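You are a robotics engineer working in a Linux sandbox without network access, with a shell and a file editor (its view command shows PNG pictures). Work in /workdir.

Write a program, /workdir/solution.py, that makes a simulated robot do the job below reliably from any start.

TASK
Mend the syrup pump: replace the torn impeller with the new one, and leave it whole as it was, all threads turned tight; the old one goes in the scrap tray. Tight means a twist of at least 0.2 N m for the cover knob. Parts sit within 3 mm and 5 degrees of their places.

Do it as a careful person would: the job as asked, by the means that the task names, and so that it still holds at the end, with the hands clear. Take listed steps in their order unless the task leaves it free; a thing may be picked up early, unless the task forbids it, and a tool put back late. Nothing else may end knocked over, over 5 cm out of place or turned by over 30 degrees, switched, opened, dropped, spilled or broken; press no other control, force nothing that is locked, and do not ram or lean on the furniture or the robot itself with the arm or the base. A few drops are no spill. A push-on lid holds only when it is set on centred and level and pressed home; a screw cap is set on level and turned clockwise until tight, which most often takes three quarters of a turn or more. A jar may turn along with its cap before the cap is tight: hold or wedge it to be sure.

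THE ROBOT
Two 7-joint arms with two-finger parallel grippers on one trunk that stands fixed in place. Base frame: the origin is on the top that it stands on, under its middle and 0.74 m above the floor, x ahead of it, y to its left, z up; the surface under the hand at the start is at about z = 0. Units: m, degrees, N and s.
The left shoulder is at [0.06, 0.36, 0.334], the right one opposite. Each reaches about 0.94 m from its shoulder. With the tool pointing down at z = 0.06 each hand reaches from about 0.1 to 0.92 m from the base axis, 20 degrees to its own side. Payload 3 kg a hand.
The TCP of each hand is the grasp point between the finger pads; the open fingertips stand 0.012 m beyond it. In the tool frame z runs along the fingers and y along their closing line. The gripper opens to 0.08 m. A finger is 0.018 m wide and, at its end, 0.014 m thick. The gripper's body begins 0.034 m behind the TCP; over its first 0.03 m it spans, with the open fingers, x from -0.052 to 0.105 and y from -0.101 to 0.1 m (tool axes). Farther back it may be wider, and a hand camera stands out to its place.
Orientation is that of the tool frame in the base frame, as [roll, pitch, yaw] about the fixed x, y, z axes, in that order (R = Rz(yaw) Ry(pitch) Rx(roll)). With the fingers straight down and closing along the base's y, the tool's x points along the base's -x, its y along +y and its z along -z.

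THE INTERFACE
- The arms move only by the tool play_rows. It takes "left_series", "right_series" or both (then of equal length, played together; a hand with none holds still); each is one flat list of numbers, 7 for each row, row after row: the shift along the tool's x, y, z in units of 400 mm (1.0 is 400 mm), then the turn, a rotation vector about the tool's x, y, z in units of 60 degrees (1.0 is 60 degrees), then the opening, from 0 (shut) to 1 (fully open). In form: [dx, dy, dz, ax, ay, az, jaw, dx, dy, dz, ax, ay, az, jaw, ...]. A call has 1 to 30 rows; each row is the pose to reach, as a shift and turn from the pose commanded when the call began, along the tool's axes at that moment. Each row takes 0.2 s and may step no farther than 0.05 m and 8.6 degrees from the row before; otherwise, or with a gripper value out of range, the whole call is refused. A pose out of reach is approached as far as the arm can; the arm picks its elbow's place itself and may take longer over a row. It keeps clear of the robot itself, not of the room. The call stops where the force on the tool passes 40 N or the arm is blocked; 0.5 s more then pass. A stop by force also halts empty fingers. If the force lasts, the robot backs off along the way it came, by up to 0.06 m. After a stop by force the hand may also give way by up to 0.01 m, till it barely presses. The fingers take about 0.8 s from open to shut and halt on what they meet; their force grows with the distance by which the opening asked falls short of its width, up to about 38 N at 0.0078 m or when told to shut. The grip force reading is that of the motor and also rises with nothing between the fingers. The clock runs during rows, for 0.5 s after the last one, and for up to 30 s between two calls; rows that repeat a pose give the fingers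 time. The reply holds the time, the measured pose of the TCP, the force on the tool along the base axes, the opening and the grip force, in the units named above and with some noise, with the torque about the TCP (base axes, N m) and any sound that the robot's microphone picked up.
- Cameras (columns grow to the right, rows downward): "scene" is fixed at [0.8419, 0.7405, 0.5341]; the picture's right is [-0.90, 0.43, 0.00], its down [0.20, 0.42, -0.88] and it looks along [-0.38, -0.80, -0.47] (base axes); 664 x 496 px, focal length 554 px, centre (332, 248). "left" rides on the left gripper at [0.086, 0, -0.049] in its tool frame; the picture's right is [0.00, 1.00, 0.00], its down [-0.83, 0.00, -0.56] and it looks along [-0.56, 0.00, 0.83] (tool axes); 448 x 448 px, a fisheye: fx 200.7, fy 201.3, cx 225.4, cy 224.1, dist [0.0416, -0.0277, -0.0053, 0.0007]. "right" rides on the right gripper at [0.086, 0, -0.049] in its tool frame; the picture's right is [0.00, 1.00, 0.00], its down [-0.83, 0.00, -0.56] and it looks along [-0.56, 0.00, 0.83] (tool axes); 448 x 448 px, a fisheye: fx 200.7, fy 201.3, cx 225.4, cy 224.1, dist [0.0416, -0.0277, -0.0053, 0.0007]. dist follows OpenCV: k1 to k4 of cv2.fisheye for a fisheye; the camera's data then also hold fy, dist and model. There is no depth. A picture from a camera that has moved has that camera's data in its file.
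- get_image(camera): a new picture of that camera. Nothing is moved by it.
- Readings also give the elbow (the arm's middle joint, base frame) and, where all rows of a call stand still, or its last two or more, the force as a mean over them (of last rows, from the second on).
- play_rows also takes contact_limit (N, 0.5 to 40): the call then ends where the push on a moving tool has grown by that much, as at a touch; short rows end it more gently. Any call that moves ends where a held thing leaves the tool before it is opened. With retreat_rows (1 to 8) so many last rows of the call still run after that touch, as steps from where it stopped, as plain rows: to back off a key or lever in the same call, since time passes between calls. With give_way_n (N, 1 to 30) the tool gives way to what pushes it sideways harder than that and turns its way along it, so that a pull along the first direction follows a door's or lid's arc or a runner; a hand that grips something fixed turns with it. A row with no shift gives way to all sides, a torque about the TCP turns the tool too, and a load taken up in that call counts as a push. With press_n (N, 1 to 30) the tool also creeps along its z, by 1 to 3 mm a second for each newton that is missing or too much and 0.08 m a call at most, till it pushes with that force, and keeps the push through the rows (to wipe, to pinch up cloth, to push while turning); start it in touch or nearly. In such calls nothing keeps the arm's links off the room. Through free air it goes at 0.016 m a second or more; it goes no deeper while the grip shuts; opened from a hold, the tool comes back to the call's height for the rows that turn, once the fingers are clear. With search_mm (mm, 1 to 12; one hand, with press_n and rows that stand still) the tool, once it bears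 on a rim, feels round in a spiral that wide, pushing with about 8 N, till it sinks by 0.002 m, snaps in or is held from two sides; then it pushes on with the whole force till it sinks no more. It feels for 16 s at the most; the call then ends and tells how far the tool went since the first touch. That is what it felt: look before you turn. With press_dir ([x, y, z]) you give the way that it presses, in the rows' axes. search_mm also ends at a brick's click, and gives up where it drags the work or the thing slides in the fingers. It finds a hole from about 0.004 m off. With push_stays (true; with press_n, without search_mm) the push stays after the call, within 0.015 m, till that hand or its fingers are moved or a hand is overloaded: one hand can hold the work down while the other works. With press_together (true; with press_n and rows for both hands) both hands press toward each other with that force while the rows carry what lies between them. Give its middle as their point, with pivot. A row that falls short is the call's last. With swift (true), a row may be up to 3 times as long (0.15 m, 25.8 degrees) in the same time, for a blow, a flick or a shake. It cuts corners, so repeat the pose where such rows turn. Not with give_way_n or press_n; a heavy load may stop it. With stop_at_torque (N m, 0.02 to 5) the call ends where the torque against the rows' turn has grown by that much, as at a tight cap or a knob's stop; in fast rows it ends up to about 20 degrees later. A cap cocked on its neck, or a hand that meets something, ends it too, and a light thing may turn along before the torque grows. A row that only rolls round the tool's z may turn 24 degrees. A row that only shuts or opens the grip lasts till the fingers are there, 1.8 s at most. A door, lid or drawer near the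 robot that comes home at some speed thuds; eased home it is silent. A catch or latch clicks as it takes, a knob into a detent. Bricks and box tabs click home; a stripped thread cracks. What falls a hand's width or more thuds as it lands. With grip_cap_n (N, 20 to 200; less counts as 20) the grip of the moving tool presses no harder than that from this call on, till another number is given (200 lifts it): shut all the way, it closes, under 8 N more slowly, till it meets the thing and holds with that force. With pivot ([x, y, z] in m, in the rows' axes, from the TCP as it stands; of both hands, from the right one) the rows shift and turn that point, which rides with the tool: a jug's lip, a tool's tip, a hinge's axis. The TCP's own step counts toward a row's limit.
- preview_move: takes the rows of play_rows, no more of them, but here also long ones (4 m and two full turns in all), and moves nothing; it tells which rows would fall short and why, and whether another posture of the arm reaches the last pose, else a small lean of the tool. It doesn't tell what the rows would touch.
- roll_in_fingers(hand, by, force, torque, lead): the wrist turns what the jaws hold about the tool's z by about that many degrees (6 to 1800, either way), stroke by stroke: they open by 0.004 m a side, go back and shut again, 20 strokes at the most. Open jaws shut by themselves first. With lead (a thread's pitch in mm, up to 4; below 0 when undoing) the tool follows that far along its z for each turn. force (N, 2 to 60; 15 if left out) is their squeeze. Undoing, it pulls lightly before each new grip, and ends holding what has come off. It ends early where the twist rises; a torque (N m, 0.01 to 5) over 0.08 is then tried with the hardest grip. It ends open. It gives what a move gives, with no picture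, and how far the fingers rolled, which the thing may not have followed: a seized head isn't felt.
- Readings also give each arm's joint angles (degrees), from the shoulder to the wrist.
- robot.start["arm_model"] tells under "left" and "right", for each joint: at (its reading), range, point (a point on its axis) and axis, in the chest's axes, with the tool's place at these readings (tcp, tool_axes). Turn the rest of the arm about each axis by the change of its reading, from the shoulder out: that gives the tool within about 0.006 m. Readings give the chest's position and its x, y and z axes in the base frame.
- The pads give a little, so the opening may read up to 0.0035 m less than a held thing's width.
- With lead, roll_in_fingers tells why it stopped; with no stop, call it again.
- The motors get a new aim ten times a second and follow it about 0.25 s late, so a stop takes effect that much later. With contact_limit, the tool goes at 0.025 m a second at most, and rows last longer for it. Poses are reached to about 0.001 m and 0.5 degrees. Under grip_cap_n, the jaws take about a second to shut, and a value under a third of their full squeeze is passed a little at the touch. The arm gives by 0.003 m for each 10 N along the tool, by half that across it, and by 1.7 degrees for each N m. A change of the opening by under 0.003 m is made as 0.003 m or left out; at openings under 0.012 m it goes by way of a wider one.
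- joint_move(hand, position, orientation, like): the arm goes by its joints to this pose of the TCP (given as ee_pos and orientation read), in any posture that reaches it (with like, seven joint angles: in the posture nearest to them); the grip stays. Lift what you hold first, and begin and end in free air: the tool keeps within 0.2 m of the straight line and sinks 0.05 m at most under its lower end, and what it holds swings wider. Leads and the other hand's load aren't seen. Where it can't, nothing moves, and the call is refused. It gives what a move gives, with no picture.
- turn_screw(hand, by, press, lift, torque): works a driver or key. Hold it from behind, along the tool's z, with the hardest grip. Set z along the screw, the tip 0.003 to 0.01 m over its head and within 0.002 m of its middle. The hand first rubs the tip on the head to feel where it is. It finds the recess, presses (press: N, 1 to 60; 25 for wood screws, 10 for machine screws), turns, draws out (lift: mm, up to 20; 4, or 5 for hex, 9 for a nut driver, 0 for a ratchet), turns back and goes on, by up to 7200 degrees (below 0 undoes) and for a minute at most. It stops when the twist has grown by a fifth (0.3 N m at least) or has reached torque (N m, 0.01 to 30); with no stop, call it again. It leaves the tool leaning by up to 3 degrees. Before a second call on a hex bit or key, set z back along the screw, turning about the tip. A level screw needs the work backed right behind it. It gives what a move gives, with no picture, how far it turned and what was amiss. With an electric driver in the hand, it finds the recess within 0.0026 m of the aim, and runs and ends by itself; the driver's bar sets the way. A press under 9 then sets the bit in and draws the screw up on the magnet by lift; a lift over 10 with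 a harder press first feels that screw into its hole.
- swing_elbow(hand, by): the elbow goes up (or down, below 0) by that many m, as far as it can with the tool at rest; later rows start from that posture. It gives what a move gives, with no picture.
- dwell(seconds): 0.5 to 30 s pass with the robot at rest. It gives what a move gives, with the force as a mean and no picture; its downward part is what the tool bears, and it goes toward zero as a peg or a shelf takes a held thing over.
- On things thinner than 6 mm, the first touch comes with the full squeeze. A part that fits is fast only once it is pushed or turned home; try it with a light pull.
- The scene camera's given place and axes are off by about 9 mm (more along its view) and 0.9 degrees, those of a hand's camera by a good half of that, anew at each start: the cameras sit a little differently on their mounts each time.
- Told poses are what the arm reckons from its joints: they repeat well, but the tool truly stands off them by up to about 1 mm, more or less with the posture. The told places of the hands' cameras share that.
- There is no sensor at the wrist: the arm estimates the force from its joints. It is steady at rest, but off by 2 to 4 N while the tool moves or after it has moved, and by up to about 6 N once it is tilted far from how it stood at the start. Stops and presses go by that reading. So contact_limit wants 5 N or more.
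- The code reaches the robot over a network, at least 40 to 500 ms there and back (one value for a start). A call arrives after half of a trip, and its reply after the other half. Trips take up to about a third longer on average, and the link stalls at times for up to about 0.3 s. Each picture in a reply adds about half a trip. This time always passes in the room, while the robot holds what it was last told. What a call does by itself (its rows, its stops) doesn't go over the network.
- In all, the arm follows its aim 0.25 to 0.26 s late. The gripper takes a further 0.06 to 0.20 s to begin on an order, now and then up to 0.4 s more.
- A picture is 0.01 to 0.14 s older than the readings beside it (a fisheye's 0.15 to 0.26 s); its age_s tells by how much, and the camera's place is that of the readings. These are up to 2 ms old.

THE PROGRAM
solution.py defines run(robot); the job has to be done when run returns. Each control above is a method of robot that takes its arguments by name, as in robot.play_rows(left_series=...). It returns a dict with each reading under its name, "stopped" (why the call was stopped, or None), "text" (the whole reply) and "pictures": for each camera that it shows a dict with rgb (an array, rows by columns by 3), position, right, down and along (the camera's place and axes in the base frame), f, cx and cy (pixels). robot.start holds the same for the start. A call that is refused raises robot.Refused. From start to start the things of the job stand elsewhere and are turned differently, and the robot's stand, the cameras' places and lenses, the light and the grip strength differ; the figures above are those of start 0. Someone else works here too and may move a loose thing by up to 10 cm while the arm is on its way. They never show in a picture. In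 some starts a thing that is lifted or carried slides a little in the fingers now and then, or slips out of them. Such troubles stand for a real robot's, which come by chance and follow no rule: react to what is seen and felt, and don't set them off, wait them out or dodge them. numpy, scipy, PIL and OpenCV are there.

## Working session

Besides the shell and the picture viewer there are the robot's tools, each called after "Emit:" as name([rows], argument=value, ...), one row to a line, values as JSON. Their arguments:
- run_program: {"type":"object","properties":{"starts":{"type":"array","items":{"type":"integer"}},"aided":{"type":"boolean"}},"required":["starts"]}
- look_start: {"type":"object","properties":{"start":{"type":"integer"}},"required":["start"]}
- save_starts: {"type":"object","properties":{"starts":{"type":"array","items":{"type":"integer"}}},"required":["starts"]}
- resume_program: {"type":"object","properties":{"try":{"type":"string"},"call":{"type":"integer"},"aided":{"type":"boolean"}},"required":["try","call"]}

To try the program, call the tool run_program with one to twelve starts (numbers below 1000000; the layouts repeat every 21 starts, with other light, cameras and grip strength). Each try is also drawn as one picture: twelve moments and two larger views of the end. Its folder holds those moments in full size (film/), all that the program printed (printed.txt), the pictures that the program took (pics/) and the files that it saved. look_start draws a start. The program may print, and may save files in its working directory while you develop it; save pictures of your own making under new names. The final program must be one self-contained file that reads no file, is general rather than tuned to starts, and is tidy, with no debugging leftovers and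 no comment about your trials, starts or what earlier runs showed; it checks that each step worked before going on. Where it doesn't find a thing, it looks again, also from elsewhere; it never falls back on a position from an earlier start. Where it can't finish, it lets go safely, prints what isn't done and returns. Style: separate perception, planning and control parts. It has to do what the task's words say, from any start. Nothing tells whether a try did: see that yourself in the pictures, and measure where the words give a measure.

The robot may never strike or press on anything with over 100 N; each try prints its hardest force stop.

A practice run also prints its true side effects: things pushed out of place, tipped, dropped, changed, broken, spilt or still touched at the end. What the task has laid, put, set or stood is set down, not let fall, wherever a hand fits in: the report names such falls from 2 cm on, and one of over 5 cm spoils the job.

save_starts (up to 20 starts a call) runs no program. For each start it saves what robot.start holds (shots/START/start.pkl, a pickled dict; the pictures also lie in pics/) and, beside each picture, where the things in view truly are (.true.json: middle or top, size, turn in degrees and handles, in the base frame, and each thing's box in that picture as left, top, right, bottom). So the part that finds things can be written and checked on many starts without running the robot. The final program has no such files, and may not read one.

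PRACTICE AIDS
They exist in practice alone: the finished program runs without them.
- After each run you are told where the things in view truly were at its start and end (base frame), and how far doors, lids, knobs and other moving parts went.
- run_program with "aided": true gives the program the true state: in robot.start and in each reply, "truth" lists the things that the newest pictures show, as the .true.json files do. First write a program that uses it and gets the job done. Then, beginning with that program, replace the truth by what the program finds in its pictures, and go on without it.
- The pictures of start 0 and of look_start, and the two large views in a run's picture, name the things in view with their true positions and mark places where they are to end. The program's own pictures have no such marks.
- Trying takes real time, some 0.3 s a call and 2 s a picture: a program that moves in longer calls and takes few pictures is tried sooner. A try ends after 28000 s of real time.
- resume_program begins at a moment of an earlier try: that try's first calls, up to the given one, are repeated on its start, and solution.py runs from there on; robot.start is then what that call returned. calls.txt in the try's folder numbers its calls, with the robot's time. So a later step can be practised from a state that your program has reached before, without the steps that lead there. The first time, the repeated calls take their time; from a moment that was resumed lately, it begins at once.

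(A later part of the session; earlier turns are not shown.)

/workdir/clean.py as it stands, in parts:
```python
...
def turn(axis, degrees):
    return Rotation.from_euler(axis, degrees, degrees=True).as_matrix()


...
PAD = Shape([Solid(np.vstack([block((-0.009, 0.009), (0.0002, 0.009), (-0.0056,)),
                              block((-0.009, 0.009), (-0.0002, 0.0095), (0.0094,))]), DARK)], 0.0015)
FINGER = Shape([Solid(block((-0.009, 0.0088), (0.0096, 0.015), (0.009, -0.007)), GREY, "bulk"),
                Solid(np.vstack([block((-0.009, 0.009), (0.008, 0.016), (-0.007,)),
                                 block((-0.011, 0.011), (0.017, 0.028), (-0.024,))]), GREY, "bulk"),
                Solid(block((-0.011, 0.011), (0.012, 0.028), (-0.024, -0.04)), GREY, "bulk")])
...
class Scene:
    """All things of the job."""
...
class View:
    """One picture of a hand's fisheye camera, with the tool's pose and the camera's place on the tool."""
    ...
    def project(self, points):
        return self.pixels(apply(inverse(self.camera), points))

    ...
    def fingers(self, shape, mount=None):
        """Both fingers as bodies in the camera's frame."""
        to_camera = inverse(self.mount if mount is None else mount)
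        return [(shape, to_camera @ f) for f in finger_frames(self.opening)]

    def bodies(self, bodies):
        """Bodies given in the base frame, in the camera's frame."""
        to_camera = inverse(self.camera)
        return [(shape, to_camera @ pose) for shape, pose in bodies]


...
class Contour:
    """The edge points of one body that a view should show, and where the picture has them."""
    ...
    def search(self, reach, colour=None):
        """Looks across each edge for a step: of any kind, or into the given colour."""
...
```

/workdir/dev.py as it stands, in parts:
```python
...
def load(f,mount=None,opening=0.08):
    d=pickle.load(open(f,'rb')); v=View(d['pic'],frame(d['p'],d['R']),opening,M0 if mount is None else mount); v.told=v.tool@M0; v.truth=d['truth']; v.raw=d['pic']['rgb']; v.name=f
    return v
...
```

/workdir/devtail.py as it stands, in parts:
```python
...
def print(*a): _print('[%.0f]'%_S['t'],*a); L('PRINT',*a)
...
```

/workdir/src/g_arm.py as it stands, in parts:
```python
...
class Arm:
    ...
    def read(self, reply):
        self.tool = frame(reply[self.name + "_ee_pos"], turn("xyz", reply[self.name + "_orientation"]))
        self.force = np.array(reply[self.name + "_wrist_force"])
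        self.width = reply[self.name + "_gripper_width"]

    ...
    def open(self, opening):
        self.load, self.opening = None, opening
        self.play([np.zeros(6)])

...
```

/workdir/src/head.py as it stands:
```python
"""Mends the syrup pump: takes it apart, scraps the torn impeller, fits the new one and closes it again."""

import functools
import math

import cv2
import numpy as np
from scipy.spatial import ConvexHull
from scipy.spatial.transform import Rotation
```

```bash
cd /workdir && for s in 3 17; do echo == $s; awk '/FETCH left torn/{f=1} /FETCH right wear/{if(f)exit} f' runs/014_start$s/log.txt | cut -c1-200 | sed 's/stopped in row/STOP/; s/(left hand): the force on the tool//' | grep -v LOOK | sed -n '1,75p'; done
```

```text
== 3
FETCH left torn impeller
  #174 329.4 l rows5  (525.0 19.9 144.8 y-60.4 t-0.0) F [0.5, 0.5, 0.2] Tz -0.21 w 0.0301 0.1  
     find_near v017 pump e0.83 c1.00 s0.96 (524.7 19.9 7.7 y89.6 l0.0) ERR [-0.3, -0.1, -0.3] yaw -0.4 truetilt 0 0.2s
     find_on_seat v017 torn impeller e0.72 c0.84 s0.85 (524.7 19.9 71.5 y119.6 l0.1) ERR [-0.3, -0.1, -0.5] yaw -0.4 truetilt 0 0.3s
  #176 331.2 l rows2  (524.9 19.9 144.9 y-60.5 t0.0) F [0.6, 0.5, 0.2] Tz -0.21 w 0.0301 0.1  
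  #177 333.8 l rows8 {'contact_limit': 14} (525.1 19.7 104.7 y-60.5 t0.0) F [0.4, -0.3, 0.7] Tz -0.08 w 0.0301 0.1  
  #178 335.1 l rows1 {'grip_cap_n': 200} (524.9 19.6 104.8 y-60.5 t0.0) F [-0.2, -1.0, 0.9] Tz -0.06 w 0.0158 39.7  
  #179 338.3 l rows13  (524.9 19.5 150.2 y-60.5 t-0.1) F [-0.7, 0.3, -2.5] Tz -0.17 w 0.0157 38.6  
SCRAP left torn impeller
  #180 341.9 l rows15  (535.4 302.5 94.3 y-61.3 t0.2) F [0.7, 0.4, -0.6] Tz -0.09 w 0.0154 39.0  
     find_near v018 scrap tray e0.66 c1.00 s0.86 (533.9 300.6 7.7 y89.8 l0.0) ERR [-1.1, 0.6, -0.3] yaw -0.2 truetilt 0 0.1s
  #182 343.3 l rows2  (534.5 300.3 69.2 y-61.2 t0.3) F [1.3, 0.8, -0.3] Tz 0.06 w 0.0154 39.8  
  #183 345.6 l rows8 {'contact_limit': 9} (534.7 300.2 45.7 y-61.2 t0.2) F [-0.4, 0.9, 0.9] Tz -0.16 w 0.0157 39.4 STOP 8  changed by as much as was asked; 
  #184 346.6 l rows1  (534.7 300.2 45.6 y-61.2 t0.2) F [-0.6, 0.8, 0.4] Tz -0.15 w 0.0298 0.1  
  #185 347.8 l rows3  (534.2 300.3 85.4 y-61.2 t0.2) F [-0.5, -0.3, -0.8] Tz -0.21 w 0.0298 0.0  
FETCH left new impeller
  #186 353.0 l rows22  (429.5 -6.6 82.6 y-165.0 t20.2) F [0.9, 1.4, 0.4] Tz -0.09 w 0.0338 0.1  
     find_near v019 new impeller e0.90 c1.00 s1.00 (430.8 -6.0 7.7 y15.5 l0.0) ERR [-0.2, 0.0, -0.3] yaw -0.5 truetilt 0 0.1s
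  #188 354.5 l rows2  (430.8 -5.8 82.6 y-164.4 t20.1) F [0.2, -0.2, 0.1] Tz -0.29 w 0.0338 0.1  
  #189 357.2 l rows8 {'contact_limit': 14} (430.3 -5.9 41.8 y-164.5 t20.1) F [0.8, 0.9, 1.7] Tz -0.13 w 0.0338 0.0  
  #190 358.2 l rows1 {'grip_cap_n': 200} (430.3 -6.1 42.2 y-164.5 t20.1) F [0.1, 1.3, 1.1] Tz -0.19 w 0.0126 39.0  
  #191 359.8 l rows5  (430.1 -5.7 57.3 y-164.4 t20.1) F [0.1, 0.0, -0.6] Tz 0.01 w 0.0125 39.2  
PRESS_IN left new impeller
LAY_DOWN left new impeller
  #192 363.7 l rows16  (454.2 159.9 61.4 y-180.0 t20.1) F [-0.3, 0.4, 0.9] Tz -0.23 w 0.0126 39.0  
     find_in_hand v020 new impeller e0.53 c1.00 s0.51 (442.4 159.0 26.2 y1.1 l16.0) ERR [-6.7, -0.6, -2.5] yaw 1.1 truetilt 1 0.5s change [-11.8   0.8  -3.7] lean 36.1
  #194 367.9 l rows14  (455.8 159.7 56.3 y-181.3 t36.3) F [-1.6, 1.9, 1.8] Tz -0.33 w 0.0122 38.6  
  #195 369.6 l rows5 {'contact_limit': 9} (456.2 159.4 45.9 y-181.3 t36.2) F [-1.5, 3.3, 8.1] Tz -0.37 w 0.0123 39.5  
  #196 370.6 l rows2  (456.3 159.4 47.0 y-181.3 t36.3) F [-0.8, 1.9, 0.6] Tz -0.41 w 0.0123 39.7  
  #197 371.9 l rows1  (456.4 159.4 47.0 y-181.2 t35.8) F [-1.2, 1.5, 1.2] Tz -0.34 w 0.0342 0.0  
  #198 373.1 l rows3  (455.9 159.4 86.1 y-181.2 t35.8) F [-0.7, 1.9, 0.7] Tz -0.12 w 0.0342 0.1  
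FETCH left new impeller
  #199 378.2 l rows22  (454.7 158.9 111.5 y-60.3 t-0.1) F [0.7, 0.7, 0.0] Tz -0.27 w 0.0342 0.1  
  #200 379.3 l rows2  (455.2 159.4 81.3 y-60.4 t-0.2) F [1.4, 0.3, 1.1] Tz -0.19 w 0.0342 0.0  
     find_near v021 new impeller e0.87 c1.00 s1.00 (466.2 159.7 7.7 y-1.4 l0.0) ERR [0.2, 0.7, -0.3] yaw -0.4 truetilt 0 0.1s
  #202 380.6 l rows2  (466.3 160.3 81.2 y-61.4 t-0.2) F [-0.6, 0.3, 1.0] Tz -0.09 w 0.0342 0.0  
     find_near v022 new impeller e0.90 c1.00 s1.00 (466.1 159.6 7.7 y-1.5 l0.0) ERR [0.1, 0.6, -0.3] yaw -0.5 truetilt 0 0.1s
  #204 382.0 l rows2  (466.3 160.2 81.2 y-61.4 t-0.2) F [-0.7, 0.3, 1.0] Tz -0.07 w 0.0342 0.1  
  #205 384.7 l rows8 {'contact_limit': 14} (466.4 160.1 41.5 y-61.4 t-0.2) F [0.3, 0.1, 0.8] Tz -0.03 w 0.0342 0.2  
  #206 385.9 l rows1 {'grip_cap_n': 200} (466.5 160.2 41.6 y-61.9 t-0.2) F [-0.1, -0.2, 0.7] Tz -0.06 w 0.0157 38.9  
  #207 387.6 l rows5  (466.8 160.3 56.9 y-61.9 t-0.2) F [0.7, 1.0, -1.3] Tz -0.18 w 0.0155 39.4  
  #208 390.9 l rows13  (524.4 19.9 150.1 y-60.7 t-0.3) F [-0.3, 0.0, 0.3] Tz -0.21 w 0.0158 38.7  
     find_near v023 pump e0.83 c1.00 s0.83 (523.6 20.8 7.7 y89.7 l0.0) ERR [-0.4, -0.2, -0.3] yaw -0.3 truetilt 0 0.2s
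     find_in_hand v023 new impeller e0.69 c1.00 s0.68 (526.8 15.3 113.2 y2.7 l0.7) ERR [0.8, -3.5, -3.8] yaw 6.7 truetilt 3 0.8s change [-4.8 -0.3  3. ] lean 0.8
LAY_DOWN left new impeller
  #210 395.3 l rows13  (452.6 183.2 64.6 y-63.3 t0.2) F [-0.5, 0.6, -0.1] Tz -0.24 w 0.0157 39.2  
     find_in_hand v024 new impeller e0.64 c1.00 s0.70 (454.0 180.5 29.8 y-3.8 l1.4) ERR [-0.2, -1.1, -1.2] yaw -2.8 truetilt 2 0.6s change [ 1.8  0.2 -2.1] lean 1.7
  #212 397.2 l rows2  (454.0 181.3 54.3 y-59.6 t1.7) F [0.2, -0.1, 1.3] Tz -0.07 w 0.0158 39.2  
  #213 398.8 l rows5 {'contact_limit': 9} (454.1 181.2 42.4 y-59.6 t1.7) F [-0.4, 0.7, -0.5] Tz -0.15 w 0.0158 38.7  
  #214 399.9 l rows1  (454.0 181.2 41.5 y-59.6 t1.7) F [0.5, 0.3, 0.6] Tz -0.15 w 0.0341 0.1  
  #215 401.1 l rows3  (453.7 180.9 81.8 y-59.6 t1.6) F [0.8, -0.2, -0.9] Tz -0.12 w 0.0341 0.1  
PRINT the new impeller had shifted in the fingers; trying again
RECOVER left new impeller
  #216 402.0 l rows1  (453.7 180.9 81.6 y-59.6 t1.7) F [0.7, -0.2, -0.8] Tz -0.12 w 0.0341 0.1  
  #217 403.4 l rows4  (453.4 181.6 111.4 y-59.6 t1.7) F [0.3, -0.1, -1.5] Tz -0.19 w 0.0341 0.0  
FETCH left new impeller
  #218 404.5 l rows2  (454.4 178.2 80.6 y-59.7 t0.1) F [0.1, 0.8, -0.2] Tz -0.32 w 0.0341 0.1  
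     find_near v025 new impeller e0.91 c1.00 s1.00 (453.4 183.1 7.7 y1.1 l0.0) ERR [-0.6, 0.1, -0.3] yaw 0.1 truetilt 0 0.1s
  #220 405.9 l rows2  (454.3 183.9 81.7 y-59.2 t-0.2) F [-0.2, -0.4, -0.5] Tz -0.29 w 0.0341 0.1  
  #221 408.5 l rows8 {'contact_limit': 14} (452.6 182.6 41.3 y-58.8 t-0.2) F [-0.2, 0.0, 1.2] Tz -0.1 w 0.0341 0.0  
  #222 409.8 l rows1 {'grip_cap_n': 200} (452.6 182.6 41.3 y-58.8 t-0.2) F [-0.2, 0.0, 0.6] Tz -0.13 w 0.0157 39.7  
  #223 411.4 l rows5  (452.4 182.9 56.0 y-58.8 t-0.2) F [0.1, 0.6, -2.0] Tz -0.4 w 0.0155 39.2  
PRESS_IN left new impeller
  #224 414.9 l rows14  (523.3 20.9 149.1 y-60.1 t-0.1) F [-0.9, 0.4, 1.3] Tz -0.15 w 0.0154 39.1  
     find_near v026 pump e0.82 c1.00 s0.82 (523.6 20.8 7.7 y89.7 l0.0) ERR [-0.4, -0.2, -0.3] yaw -0.3 truetilt 0 0.2s
     find_in_hand v026 new impeller e0.72 c1.00 s0.69 (523.5 20.2 115.4 y-0.9 l0.5) ERR [-0.5, 0.3, -0.6] yaw -0.9 truetilt 0 0.0s change [-0.8 -0.1  0. ] lean 0.3
  #226 416.3 l rows2  (523.7 21.1 144.5 y-59.6 t0.1) F [0.7, -0.3, -0.7] Tz -0.19 w 0.0157 39.8  
  #227 418.9 l rows15 {'contact_limit': 9} (524.0 20.5 124.1 y-59.2 t0.3) F [0.1, -1.1, -0.9] Tz 0.03 w 0.0158 39.3 STOP 10  changed by as much as was asked
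  #228 422.0 l rows12 {'press_n': 30} (523.7 20.4 105.5 y-59.3 t0.0) F [-9.1, 5.9, 30.1] Tz -0.07 w 0.0158 38.8  
  #229 425.0 l rows12 {'press_n': 30} (523.7 20.4 105.5 y-59.3 t-0.2) F [-8.7, 5.7, 29.7] Tz -0.04 w 0.0158 39.2  
  #230 426.2 l rows3  (523.7 20.4 105.6 y-59.3 t-0.1) F [1.4, -2.7, 1.9] Tz -0.08 w 0.0158 39.2  
  #231 427.3 l rows1  (523.2 21.1 105.3 y-59.3 t0.3) F [0.8, 0.5, 0.6] Tz -0.29 w 0.0339 0.1  
  #232 428.5 l rows3  (523.5 21.2 145.0 y-59.3 t0.3) F [0.1, 0.3, -1.5] Tz -0.2 w 0.0339 0.2  
     find_near v027 pump e0.80 c1.00 s0.97 (523.9 20.3 7.7 y89.7 l0.0) ERR [-0.1, -0.7, -0.3] yaw -0.3 truetilt 0 0.2s
     find_on_seat v027 new impeller e0.81 c1.00 s0.86 (523.9 20.3 72.0 y120.6 l0.0) ERR [-0.1, 0.3, -0.0] yaw -0.4 truetilt 0 0.3s
== 17
FETCH left torn impeller
  #175 343.6 l rows5  (525.6 19.6 145.1 y-60.4 t0.1) F [0.1, 0.1, 1.1] Tz 0.13 w 0.0299 0.0  
     find_near v017 pump e0.83 c1.00 s0.96 (524.9 19.2 7.7 y89.5 l0.0) ERR [-0.1, -0.8, -0.3] yaw -0.5 truetilt 0 0.2s
     find_on_seat v017 torn impeller e0.71 c0.87 s0.85 (524.9 19.3 71.4 y119.9 l0.0) ERR [-0.1, -0.7, -0.6] yaw -0.1 truetilt 0 0.3s
  #177 345.4 l rows2  (525.3 18.9 145.2 y-60.0 t0.1) F [0.8, 0.3, 0.1] Tz 0.15 w 0.0299 0.0  
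  #178 348.1 l rows8 {'contact_limit': 14} (525.4 18.9 105.4 y-60.0 t0.1) F [0.3, 2.2, 0.8] Tz -0.01 w 0.0299 0.1  
  #179 349.4 l rows1 {'grip_cap_n': 200} (525.2 18.8 105.5 y-60.0 t0.1) F [-0.2, 1.4, 0.4] Tz -0.01 w 0.0158 44.3  
  #180 352.6 l rows13  (525.5 19.4 150.2 y-60.0 t0.1) F [-0.7, 0.4, -1.2] Tz 0.08 w 0.0154 43.9  
SCRAP left torn impeller
  #181 356.3 l rows15  (537.6 301.5 95.2 y-59.6 t0.3) F [-0.4, 0.5, -0.3] Tz 0.24 w 0.0154 44.9  
     find_near v018 scrap tray e0.53 c1.00 s0.86 (534.4 298.1 7.7 y89.8 l0.0) ERR [-0.6, -1.9, -0.3] yaw -0.2 truetilt 0 0.1s
  #183 357.7 l rows2  (534.6 297.6 70.2 y-59.6 t0.3) F [-0.7, -0.5, 0.5] Tz 0.2 w 0.0158 43.9  
  #184 360.0 l rows8 {'contact_limit': 9} (535.9 298.0 46.0 y-59.6 t0.3) F [-0.3, 0.2, 6.8] Tz -0.01 w 0.0156 44.5  
  #185 361.1 l rows2  (535.4 298.2 45.5 y-59.6 t0.2) F [1.9, -0.5, 2.8] Tz 0.03 w 0.0145 44.6  
  #186 362.2 l rows1  (535.4 298.0 45.3 y-59.6 t0.2) F [1.1, -0.1, 0.8] Tz 0.02 w 0.0301 0.1  
  #187 363.5 l rows3  (535.1 297.8 85.2 y-59.6 t0.2) F [-0.5, -0.3, 0.1] Tz 0.14 w 0.0301 0.0  
FETCH left new impeller
  #188 367.9 l rows18  (622.4 12.3 83.5 y14.2 t29.9) F [-0.6, -0.8, -1.1] Tz -0.1 w 0.0341 0.1  
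     find_near v019 new impeller e0.92 c1.00 s1.00 (622.1 13.4 7.7 y14.4 l0.0) ERR [0.1, -0.6, -0.3] yaw -0.6 truetilt 0 0.1s
  #190 369.5 l rows2  (622.5 13.1 83.5 y14.2 t29.8) F [0.0, -0.9, -0.5] Tz -0.11 w 0.0341 0.1  
  #191 372.3 l rows8 {'contact_limit': 14} (622.5 13.4 43.6 y14.2 t29.8) F [1.2, -1.3, -0.1] Tz -0.15 w 0.0341 0.1  
  #192 373.6 l rows1 {'grip_cap_n': 200} (622.5 13.5 43.5 y14.2 t29.8) F [0.4, -1.3, -0.1] Tz -0.14 w 0.0156 44.2  
  #193 375.3 l rows5  (622.4 13.4 58.5 y14.2 t29.8) F [1.2, -0.4, -0.7] Tz -0.19 w 0.0152 44.7  
PRESS_IN left new impeller
LAY_DOWN left new impeller
  #194 379.6 l rows18  (456.0 160.4 63.5 y59.7 t29.6) F [1.2, -1.2, 0.6] Tz -0.1 w 0.0152 44.2  
     find_in_hand v020 new impeller e0.85 c1.00 s0.63 (455.8 160.2 27.7 y59.5 l0.8) ERR [-0.3, -0.0, -0.3] yaw -0.5 truetilt 0 0.0s change [-0.  -0.1 -0. ] lean 30.4
  #196 380.9 l rows2  (456.2 160.1 55.3 y59.7 t30.1) F [0.3, -1.4, -0.4] Tz -0.02 w 0.0152 44.3  
  #197 382.8 l rows5 {'contact_limit': 9} (456.7 159.8 43.8 y59.7 t30.1) F [0.3, -2.2, -0.3] Tz -0.25 w 0.0154 44.0 STOP 5  changed by as much as was asked;
  #198 383.8 l rows1  (456.7 159.8 43.7 y59.7 t30.1) F [0.2, -2.2, -0.2] Tz -0.25 w 0.0337 0.0  
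  #199 385.1 l rows3  (455.8 160.2 83.8 y59.7 t30.1) F [0.4, -1.7, -1.0] Tz -0.22 w 0.0337 0.0  
FETCH left new impeller
  #200 390.2 l rows22  (456.7 159.2 110.2 y-60.5 t0.3) F [0.2, 0.2, 1.3] Tz 0.17 w 0.0337 0.1  
  #201 391.3 l rows2  (456.4 159.3 81.3 y-60.4 t0.3) F [0.5, 0.7, -1.0] Tz 0.0 w 0.0337 0.1  
     find_near v021 new impeller e0.87 c1.00 s1.00 (456.3 158.8 7.7 y59.2 l0.0) ERR [-0.7, -1.2, -0.3] yaw -0.8 truetilt 0 0.1s
  #203 392.7 l rows2  (456.1 158.5 81.3 y-60.9 t0.3) F [-0.3, 0.1, -0.6] Tz 0.01 w 0.0337 0.1  
  #204 395.4 l rows8 {'contact_limit': 14} (456.3 158.2 41.0 y-60.9 t0.2) F [0.3, 0.7, -0.1] Tz 0.13 w 0.0337 0.1  
  #205 396.6 l rows1 {'grip_cap_n': 200} (456.3 158.2 41.1 y-60.9 t0.2) F [-0.2, 0.3, -0.1] Tz 0.12 w 0.0123 44.6  
  #206 398.3 l rows5  (455.9 158.4 56.5 y-60.9 t0.3) F [-0.3, 0.4, -0.9] Tz 0.02 w 0.0123 44.9  
  #207 401.6 l rows13  (525.1 18.3 148.8 y-60.4 t0.2) F [-0.1, -0.4, -0.2] Tz 0.2 w 0.0121 43.6  
     find_near v022 pump e0.84 c1.00 s0.82 (524.2 19.7 7.7 y89.5 l0.0) ERR [-0.8, -0.3, -0.3] yaw -0.5 truetilt 0 0.2s
     find_in_hand v022 new impeller e0.55 c1.00 s0.63 (527.7 14.2 113.1 y58.9 l7.7) ERR [0.4, -1.8, -4.1] yaw -1.1 truetilt 1 0.8s change [-5.4  0.   2.3] lean 7.9
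LAY_DOWN left new impeller
  #209 406.4 l rows13  (455.6 179.7 63.6 y-60.2 t7.8) F [0.3, 0.3, -0.4] Tz 0.13 w 0.0121 42.1  
     find_in_hand v023 new impeller e0.51 c1.00 s0.63 (455.9 179.4 27.6 y60.0 l0.3) ERR [0.9, -1.5, -4.4] yaw -0.0 truetilt 7 0.6s change [-0.3  0.1 -0.1] lean 8.0
  #211 408.3 l rows2  (455.5 180.1 55.3 y-60.7 t7.8) F [0.5, 0.0, -0.2] Tz 0.17 w 0.0121 44.2  
  #212 410.0 l rows5 {'contact_limit': 9} (455.6 179.7 43.0 y-60.7 t7.8) F [0.0, 0.8, 0.1] Tz 0.2 w 0.0123 44.5  
  #213 411.3 l rows1  (455.5 179.8 42.8 y-60.7 t7.8) F [0.0, 0.9, 0.2] Tz 0.19 w 0.0341 0.1  
  #214 412.5 l rows3  (455.5 179.5 83.3 y-60.6 t7.8) F [0.9, -0.3, -0.4] Tz -0.08 w 0.0341 0.1  
PRINT the new impeller had shifted in the fingers; trying again
RECOVER left new impeller
  #215 413.4 l rows1  (455.5 179.3 83.1 y-60.7 t7.8) F [1.0, -0.3, -0.5] Tz -0.08 w 0.0341 0.1  
  #216 414.9 l rows4  (455.3 180.2 112.6 y-60.7 t7.8) F [1.1, 0.4, -1.7] Tz 0.07 w 0.0341 0.0  
FETCH left new impeller
  #217 416.2 l rows3  (455.5 179.9 81.2 y-60.7 t0.1) F [0.5, 0.5, 0.1] Tz -0.05 w 0.0341 0.0  
     find_near v024 new impeller e0.88 c1.00 s1.00 (453.5 182.7 7.7 y59.1 l0.0) ERR [-0.5, -0.3, -0.3] yaw 0.1 truetilt 0 0.1s
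  #219 417.6 l rows2  (453.8 182.5 81.2 y-60.7 t0.1) F [0.5, 0.1, -0.9] Tz 0.02 w 0.0341 0.0  
  #220 420.3 l rows8 {'contact_limit': 14} (453.5 182.4 41.3 y-60.7 t0.1) F [0.3, 0.1, 0.6] Tz 0.02 w 0.0341 0.1  
  #221 421.5 l rows1 {'grip_cap_n': 200} (453.6 182.5 41.8 y-61.2 t0.1) F [0.8, 0.4, 0.7] Tz 0.08 w 0.0121 43.9 STOP 1  passed its limit at 40 N (the readin
  #222 423.2 l rows5  (453.0 182.6 56.4 y-61.2 t0.1) F [0.9, -0.3, -0.9] Tz 0.06 w 0.0123 44.2  
PRESS_IN left new impeller
  #223 426.7 l rows14  (524.2 19.1 150.4 y-60.6 t-0.1) F [0.0, 1.0, 0.4] Tz 0.06 w 0.0123 43.3  
     find_near v025 pump e0.84 c1.00 s0.81 (524.2 19.9 7.7 y89.5 l0.0) ERR [-0.8, -0.1, -0.3] yaw -0.5 truetilt 0 0.2s
     find_in_hand v025 new impeller e0.49 c1.00 s0.71 (525.9 16.1 112.5 y59.7 l1.2) ERR [1.7, -4.6, -5.5] yaw 0.7 truetilt 1 0.7s change [-3.6 -0.   3.8] lean 1.1
LAY_DOWN left new impeller
  #225 431.1 l rows13  (454.2 181.3 65.2 y-60.8 t0.9) F [0.4, 0.3, -0.2] Tz 0.01 w 0.0121 42.0  
     find_in_hand v026 new impeller e0.51 c1.00 s0.61 (462.0 167.5 24.8 y59.1 l15.3) ERR [5.7, -11.4, -9.9] yaw 0.1 truetilt 1 0.5s change [-13.1   0.    2.3] lean 16.2
  #227 435.4 l rows14  (453.7 183.3 62.8 y-61.2 t16.3) F [-0.6, 0.8, 0.0] Tz 0.01 w 0.0123 44.3  
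  #228 437.0 l rows5 {'contact_limit': 9} (453.4 183.6 50.1 y-61.2 t16.4) F [-0.8, 0.8, -0.2] Tz -0.08 w 0.0123 44.0  
  #229 438.5 l rows1  (453.4 183.6 50.1 y-61.2 t16.4) F [-0.7, 0.8, 0.0] Tz -0.08 w 0.0343 0.0  
  #230 439.8 l rows3  (453.5 183.3 90.2 y-61.2 t16.3) F [0.4, 0.1, -0.4] Tz 0.22 w 0.0343 0.1  
PRINT the new impeller had shifted in the fingers; trying again
RECOVER left new impeller
  #231 440.6 l rows1  (453.2 183.4 90.0 y-61.2 t16.4) F [0.4, 0.1, -0.6] Tz 0.21 w 0.0343 0.0  
  #232 442.1 l rows4  (453.4 183.9 120.0 y-61.2 t16.3) F [0.3, 1.7, 0.0] Tz 0.07 w 0.0343 0.1  
```

```bash
cd /workdir && cat dev2.py | head -60; python3 - <<'P'
import pickle
d=pickle.load(open('/workdir/runs/014_start9/v019.pkl','rb'))
for t in d['truth']: print(t)
P
grep -h "truly, at the end" -r runs/008*/ 2>/dev/null | head -2; ls runs/008_start0 | head -30
```

```text
exec(open('/workdir/dev.py').read())
np.set_printoptions(precision=2,suppress=True,linewidth=170)
def draw(view,contours,crop=None,S=3):
    x0,y0,x1,y1=crop or (0,0,448,448)
    im=cv2.resize(view.raw[y0:y1,x0:x1,::-1].copy(),None,fx=S,fy=S,interpolation=cv2.INTER_CUBIC)
    for c in contours:
        if c.view is not view: continue
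        for p,f,o in zip(c.pixels,c.found,c.offsets):
            q=((p-(x0,y0)+.5)*S-.5)
            cv2.circle(im,(int(q[0]*16),int(q[1]*16)),16,(0,255,0) if f and abs(o)<.9 else (0,0,255),-1,cv2.LINE_AA,4)
    cv2.putText(im,view.name[5:-4],(4,14),0,0.5,(0,255,255),1)
    return im
{'name': 'new impeller', 'centre': [0.423, 0.132, 0.026], 'size': [0.042, 0.037, 0.036], 'yaw': -52.0, 'tilt': 0, 'foot_top_z': [0.008, 0.044]}
{'name': 'wear plate', 'centre': [0.535, -0.18, 0.019], 'size': [0.116, 0.058, 0.008], 'yaw': 90.0, 'tilt': 0, 'foot_top_z': [0.015, 0.023]}
{'name': 'pump cover', 'centre': [0.635, -0.181, 0.028], 'size': [0.116, 0.058, 0.026], 'yaw': 90.0, 'tilt': 0, 'foot_top_z': [0.015, 0.041]}
{'name': 'cover knob', 'centre': [0.455, -0.12, 0.024], 'size': [0.028, 0.028, 0.032], 'yaw': -119.0, 'tilt': 0, 'foot_top_z': [0.008, 0.04]}
{'name': 'cover knob', 'centre': [0.434, -0.16, 0.024], 'size': [0.028, 0.028, 0.032], 'yaw': -60.0, 'tilt': 0, 'foot_top_z': [0.008, 0.04]}
{'name': 'torn impeller', 'centre': [0.48, 0.265, 0.03], 'size': [0.042, 0.037, 0.036], 'yaw': 94.0, 'tilt': 0, 'foot_top_z': [0.012, 0.048]}
{'name': 'scrap tray', 'top': [0.48, 0.266, 0.012], 'size': [0.094, 0.084], 'yaw': -86.0}
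{'name': 'syrup pump', 'centre': [0.525, 0.02, 0.062], 'size': [0.15, 0.11, 0.108], 'yaw': 90.0, 'tilt': 0, 'foot_top_z': [0.008, 0.116]}
{'name': 'scrap tray', 'centre': [0.48, 0.266, 0.02], 'size': [0.1, 0.09, 0.024], 'yaw': -86.0, 'tilt': 0, 'foot_top_z': [0.008, 0.032]}
{'name': 'syrup pump board', 'centre': [0.535, 0.02, 0.008], 'size': [0.72, 0.33, 0.015], 'yaw': 90.0, 'tilt': 0, 'foot_top_z': [0.0, 0.015]}
{'name': 'syrup pump leaflet', 'centre': [0.216, 0.021, 0.133], 'size': [0.42, 0.193, 0.265], 'yaw': 90.0, 'tilt': 0, 'foot_top_z': [0.0, 0.265]}
{'name': 'cheesecloth', 'centre': [0.27, -0.409, 0.028], 'corners': [[0.23, -0.557, 0.001], [0.315, -0.519, 0.004], [0.327, -0.301, 0.005], [0.218, -0.349, 0.026]], 'top_z': 0.075, 'own_corners': [[0.286, -0.39, 0.009], [0.327, -0.301, 0.005], [0.294, -0.473, 0.03], [0.23, -0.557, 0.001]], 'lies_open': 0.21}
calls.txt
film
film.png
g0.pkl
g1.pkl
g2.pkl
g3.pkl
g4.pkl
g5.pkl
g6.pkl
h0.pkl
h1.pkl
h2.pkl
h3.pkl
h4.pkl
h5.pkl
h6.pkl
pics
printed.txt
solution.py
```

```bash
cd /workdir && cat dev.py && cat > dv.py <<'P'
# dev helpers for runs made with devtail
import pickle,glob,os,sys,time
exec(open('/workdir/src/head.py').read())
for f in sorted(glob.glob('/workdir/src/[a-f]_*.py')): exec(compile(open(f).read(),f,'exec'))
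np.set_printoptions(precision=2,suppress=True,linewidth=170)
def LV(run,n):
    p=f'/workdir/runs/{run}/v{n:03d}.pkl'; d=pickle.load(open(p,'rb'))
    v=View(d['pic'],d['tool'],d['opening'],d['mount']); v.raw=d['pic']['rgb']; v.d=d; v.name=f'{run}:{n}'; v.truth=d['truth']
    sc=Scene()
    for t in sc.things: t.pose,t.fitted=d['scene'][t.name]
    v.scene=sc
    return v
def orthov(v,c,z,half=0.03,N=400,yaw=0):
    g=np.linspace(half,-half,N); X,Y=np.meshgrid(g,g,indexing='ij')
    P=np.stack([X,Y,0*X],-1)@turn('z',yaw).T+(c[0],c[1],z)
    im=cv2.remap(v.raw[...,::-1].copy(),*v.project(P).astype(np.float32).transpose(2,0,1),cv2.INTER_CUBIC)
    cv2.putText(im,v.name,(4,14),0,0.5,(0,255,255),1); return im
def cropv(v,c,half=50,S=4):
    u=np.round(v.project(np.array(c))).astype(int); M=np.array([[S,0,-(u[0]-half)*S+(S-1)/2],[0,S,-(u[1]-half)*S+(S-1)/2]],float)
    im=cv2.warpAffine(v.raw[...,::-1].copy(),M,(2*half*S,)*2,flags=cv2.INTER_CUBIC); cv2.putText(im,v.name,(4,14),0,0.5,(0,255,255),1); return im,M
def overlay(v,im,M,bodies,n=1,col=(0,255,0)):
    B=v.bodies(bodies)+v.fingers(PAD)+v.fingers(FINGER)
    for i in range(n):
        c=Contour(v,B,i).search(2)
        for p,f,o in zip(c.pixels,c.found,c.offsets):
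            q=M@np.r_[p,1]; cv2.circle(im,(int(q[0]*16),int(q[1]*16)),16,col if f and abs(o)<.9 else (0,0,255),-1,cv2.LINE_AA,4)
    return im
def tile(ims,cols,out='/workdir/v/a.png'):
    ims=list(ims); ims+=[0*ims[0]]*(-len(ims)%cols)
    cv2.imwrite(out,np.vstack([np.hstack(ims[i:i+cols]) for i in range(0,len(ims),cols)]))
def tru(v,name): return [t for t in v.truth if t['name']==name and 'centre' in t]
P
rm -f v/a.png; python3 - <<'P'
exec(open('/workdir/dv.py').read())
ims=[]
for r,n in (('014_start9',19),('014_start3',21),('014_start17',19),('014_start17',21)):
    v=LV(r,n); t=tru(v,'new impeller')[0]; ims.append(orthov(v,t['centre'],0.044,0.016,320,t['yaw'])); print(t['yaw'])
for r,n in (('014_start9',17),('014_start3',17),('014_start17',17),('014_start3',27)):
    v=LV(r,n); t=tru(v,'syrup pump')[0]; ims.append(orthov(v,t['centre'],0.108,0.016,320,90))
for r,n in (('014_start9',20),('014_start3',26),('014_start17',22),('014_start3',23)):
    v=LV(r,n); t=tru(v,'syrup pump')[0]; ims.append(orthov(v,t['centre'],0.098,0.016,320,90))
tile(ims,4)
P
```

```text
import pickle,glob,os,sys,time
import numpy as np,cv2
PIXEL_ORIGIN=-0.5
for f in ['head','a_geom','b_parts','c_view','d_fit','e_see']: exec(open(f'/workdir/src/{f}.py').read())
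M0=frame((.086,0,-.049),Rotation.from_euler('xyz',(-34.25,0,90),degrees=True).as_matrix())
def load(f,mount=None,opening=0.08):
    d=pickle.load(open(f,'rb')); v=View(d['pic'],frame(d['p'],d['R']),opening,M0 if mount is None else mount); v.told=v.tool@M0; v.truth=d['truth']; v.raw=d['pic']['rgb']; v.name=f
    return v
def ortho(v,c,z,half,res=0.00025,axes=None):
    n=int(2*half/res); g=(np.arange(n)+.5)*res-half
    U,V=np.meshgrid(g,g)
    if axes is None: pts=np.stack([c[0]+V,c[1]+U,np.full_like(U,z)],-1)
    else: pts=np.array([c[0],c[1],z])+U[...,None]*axes[0]+V[...,None]*axes[1]
    px=v.project(pts).astype(np.float32)
    im=cv2.remap(v.raw[:,:,::-1].copy(),px[...,0],px[...,1],cv2.INTER_CUBIC)
    for k in np.arange(-0.2,0.2001,0.01):
        i=int(round((k+half)/res-.5))
        if 0<=i<n:
            for j in np.arange(-0.2,0.2001,0.01):
                m=int(round((j+half)/res-.5))
                if 0<=m<n: cv2.circle(im,(i,m),2 if abs(k)<1e-6 or abs(j)<1e-6 else 1,(0,0,255),-1)
    return im
def tile(ims,cols,out):
    H=max(i.shape[0] for i in ims);W=max(i.shape[1] for i in ims)
    ims=[cv2.copyMakeBorder(i,0,H-i.shape[0],0,W-i.shape[1],0) for i in ims]
    while len(ims)%cols: ims.append(ims[0]*0)
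    cv2.imwrite(out,np.vstack([np.hstack(ims[i:i+cols]) for i in range(0,len(ims),cols)]))
-52.0
89.0
165.0
-150.0
```

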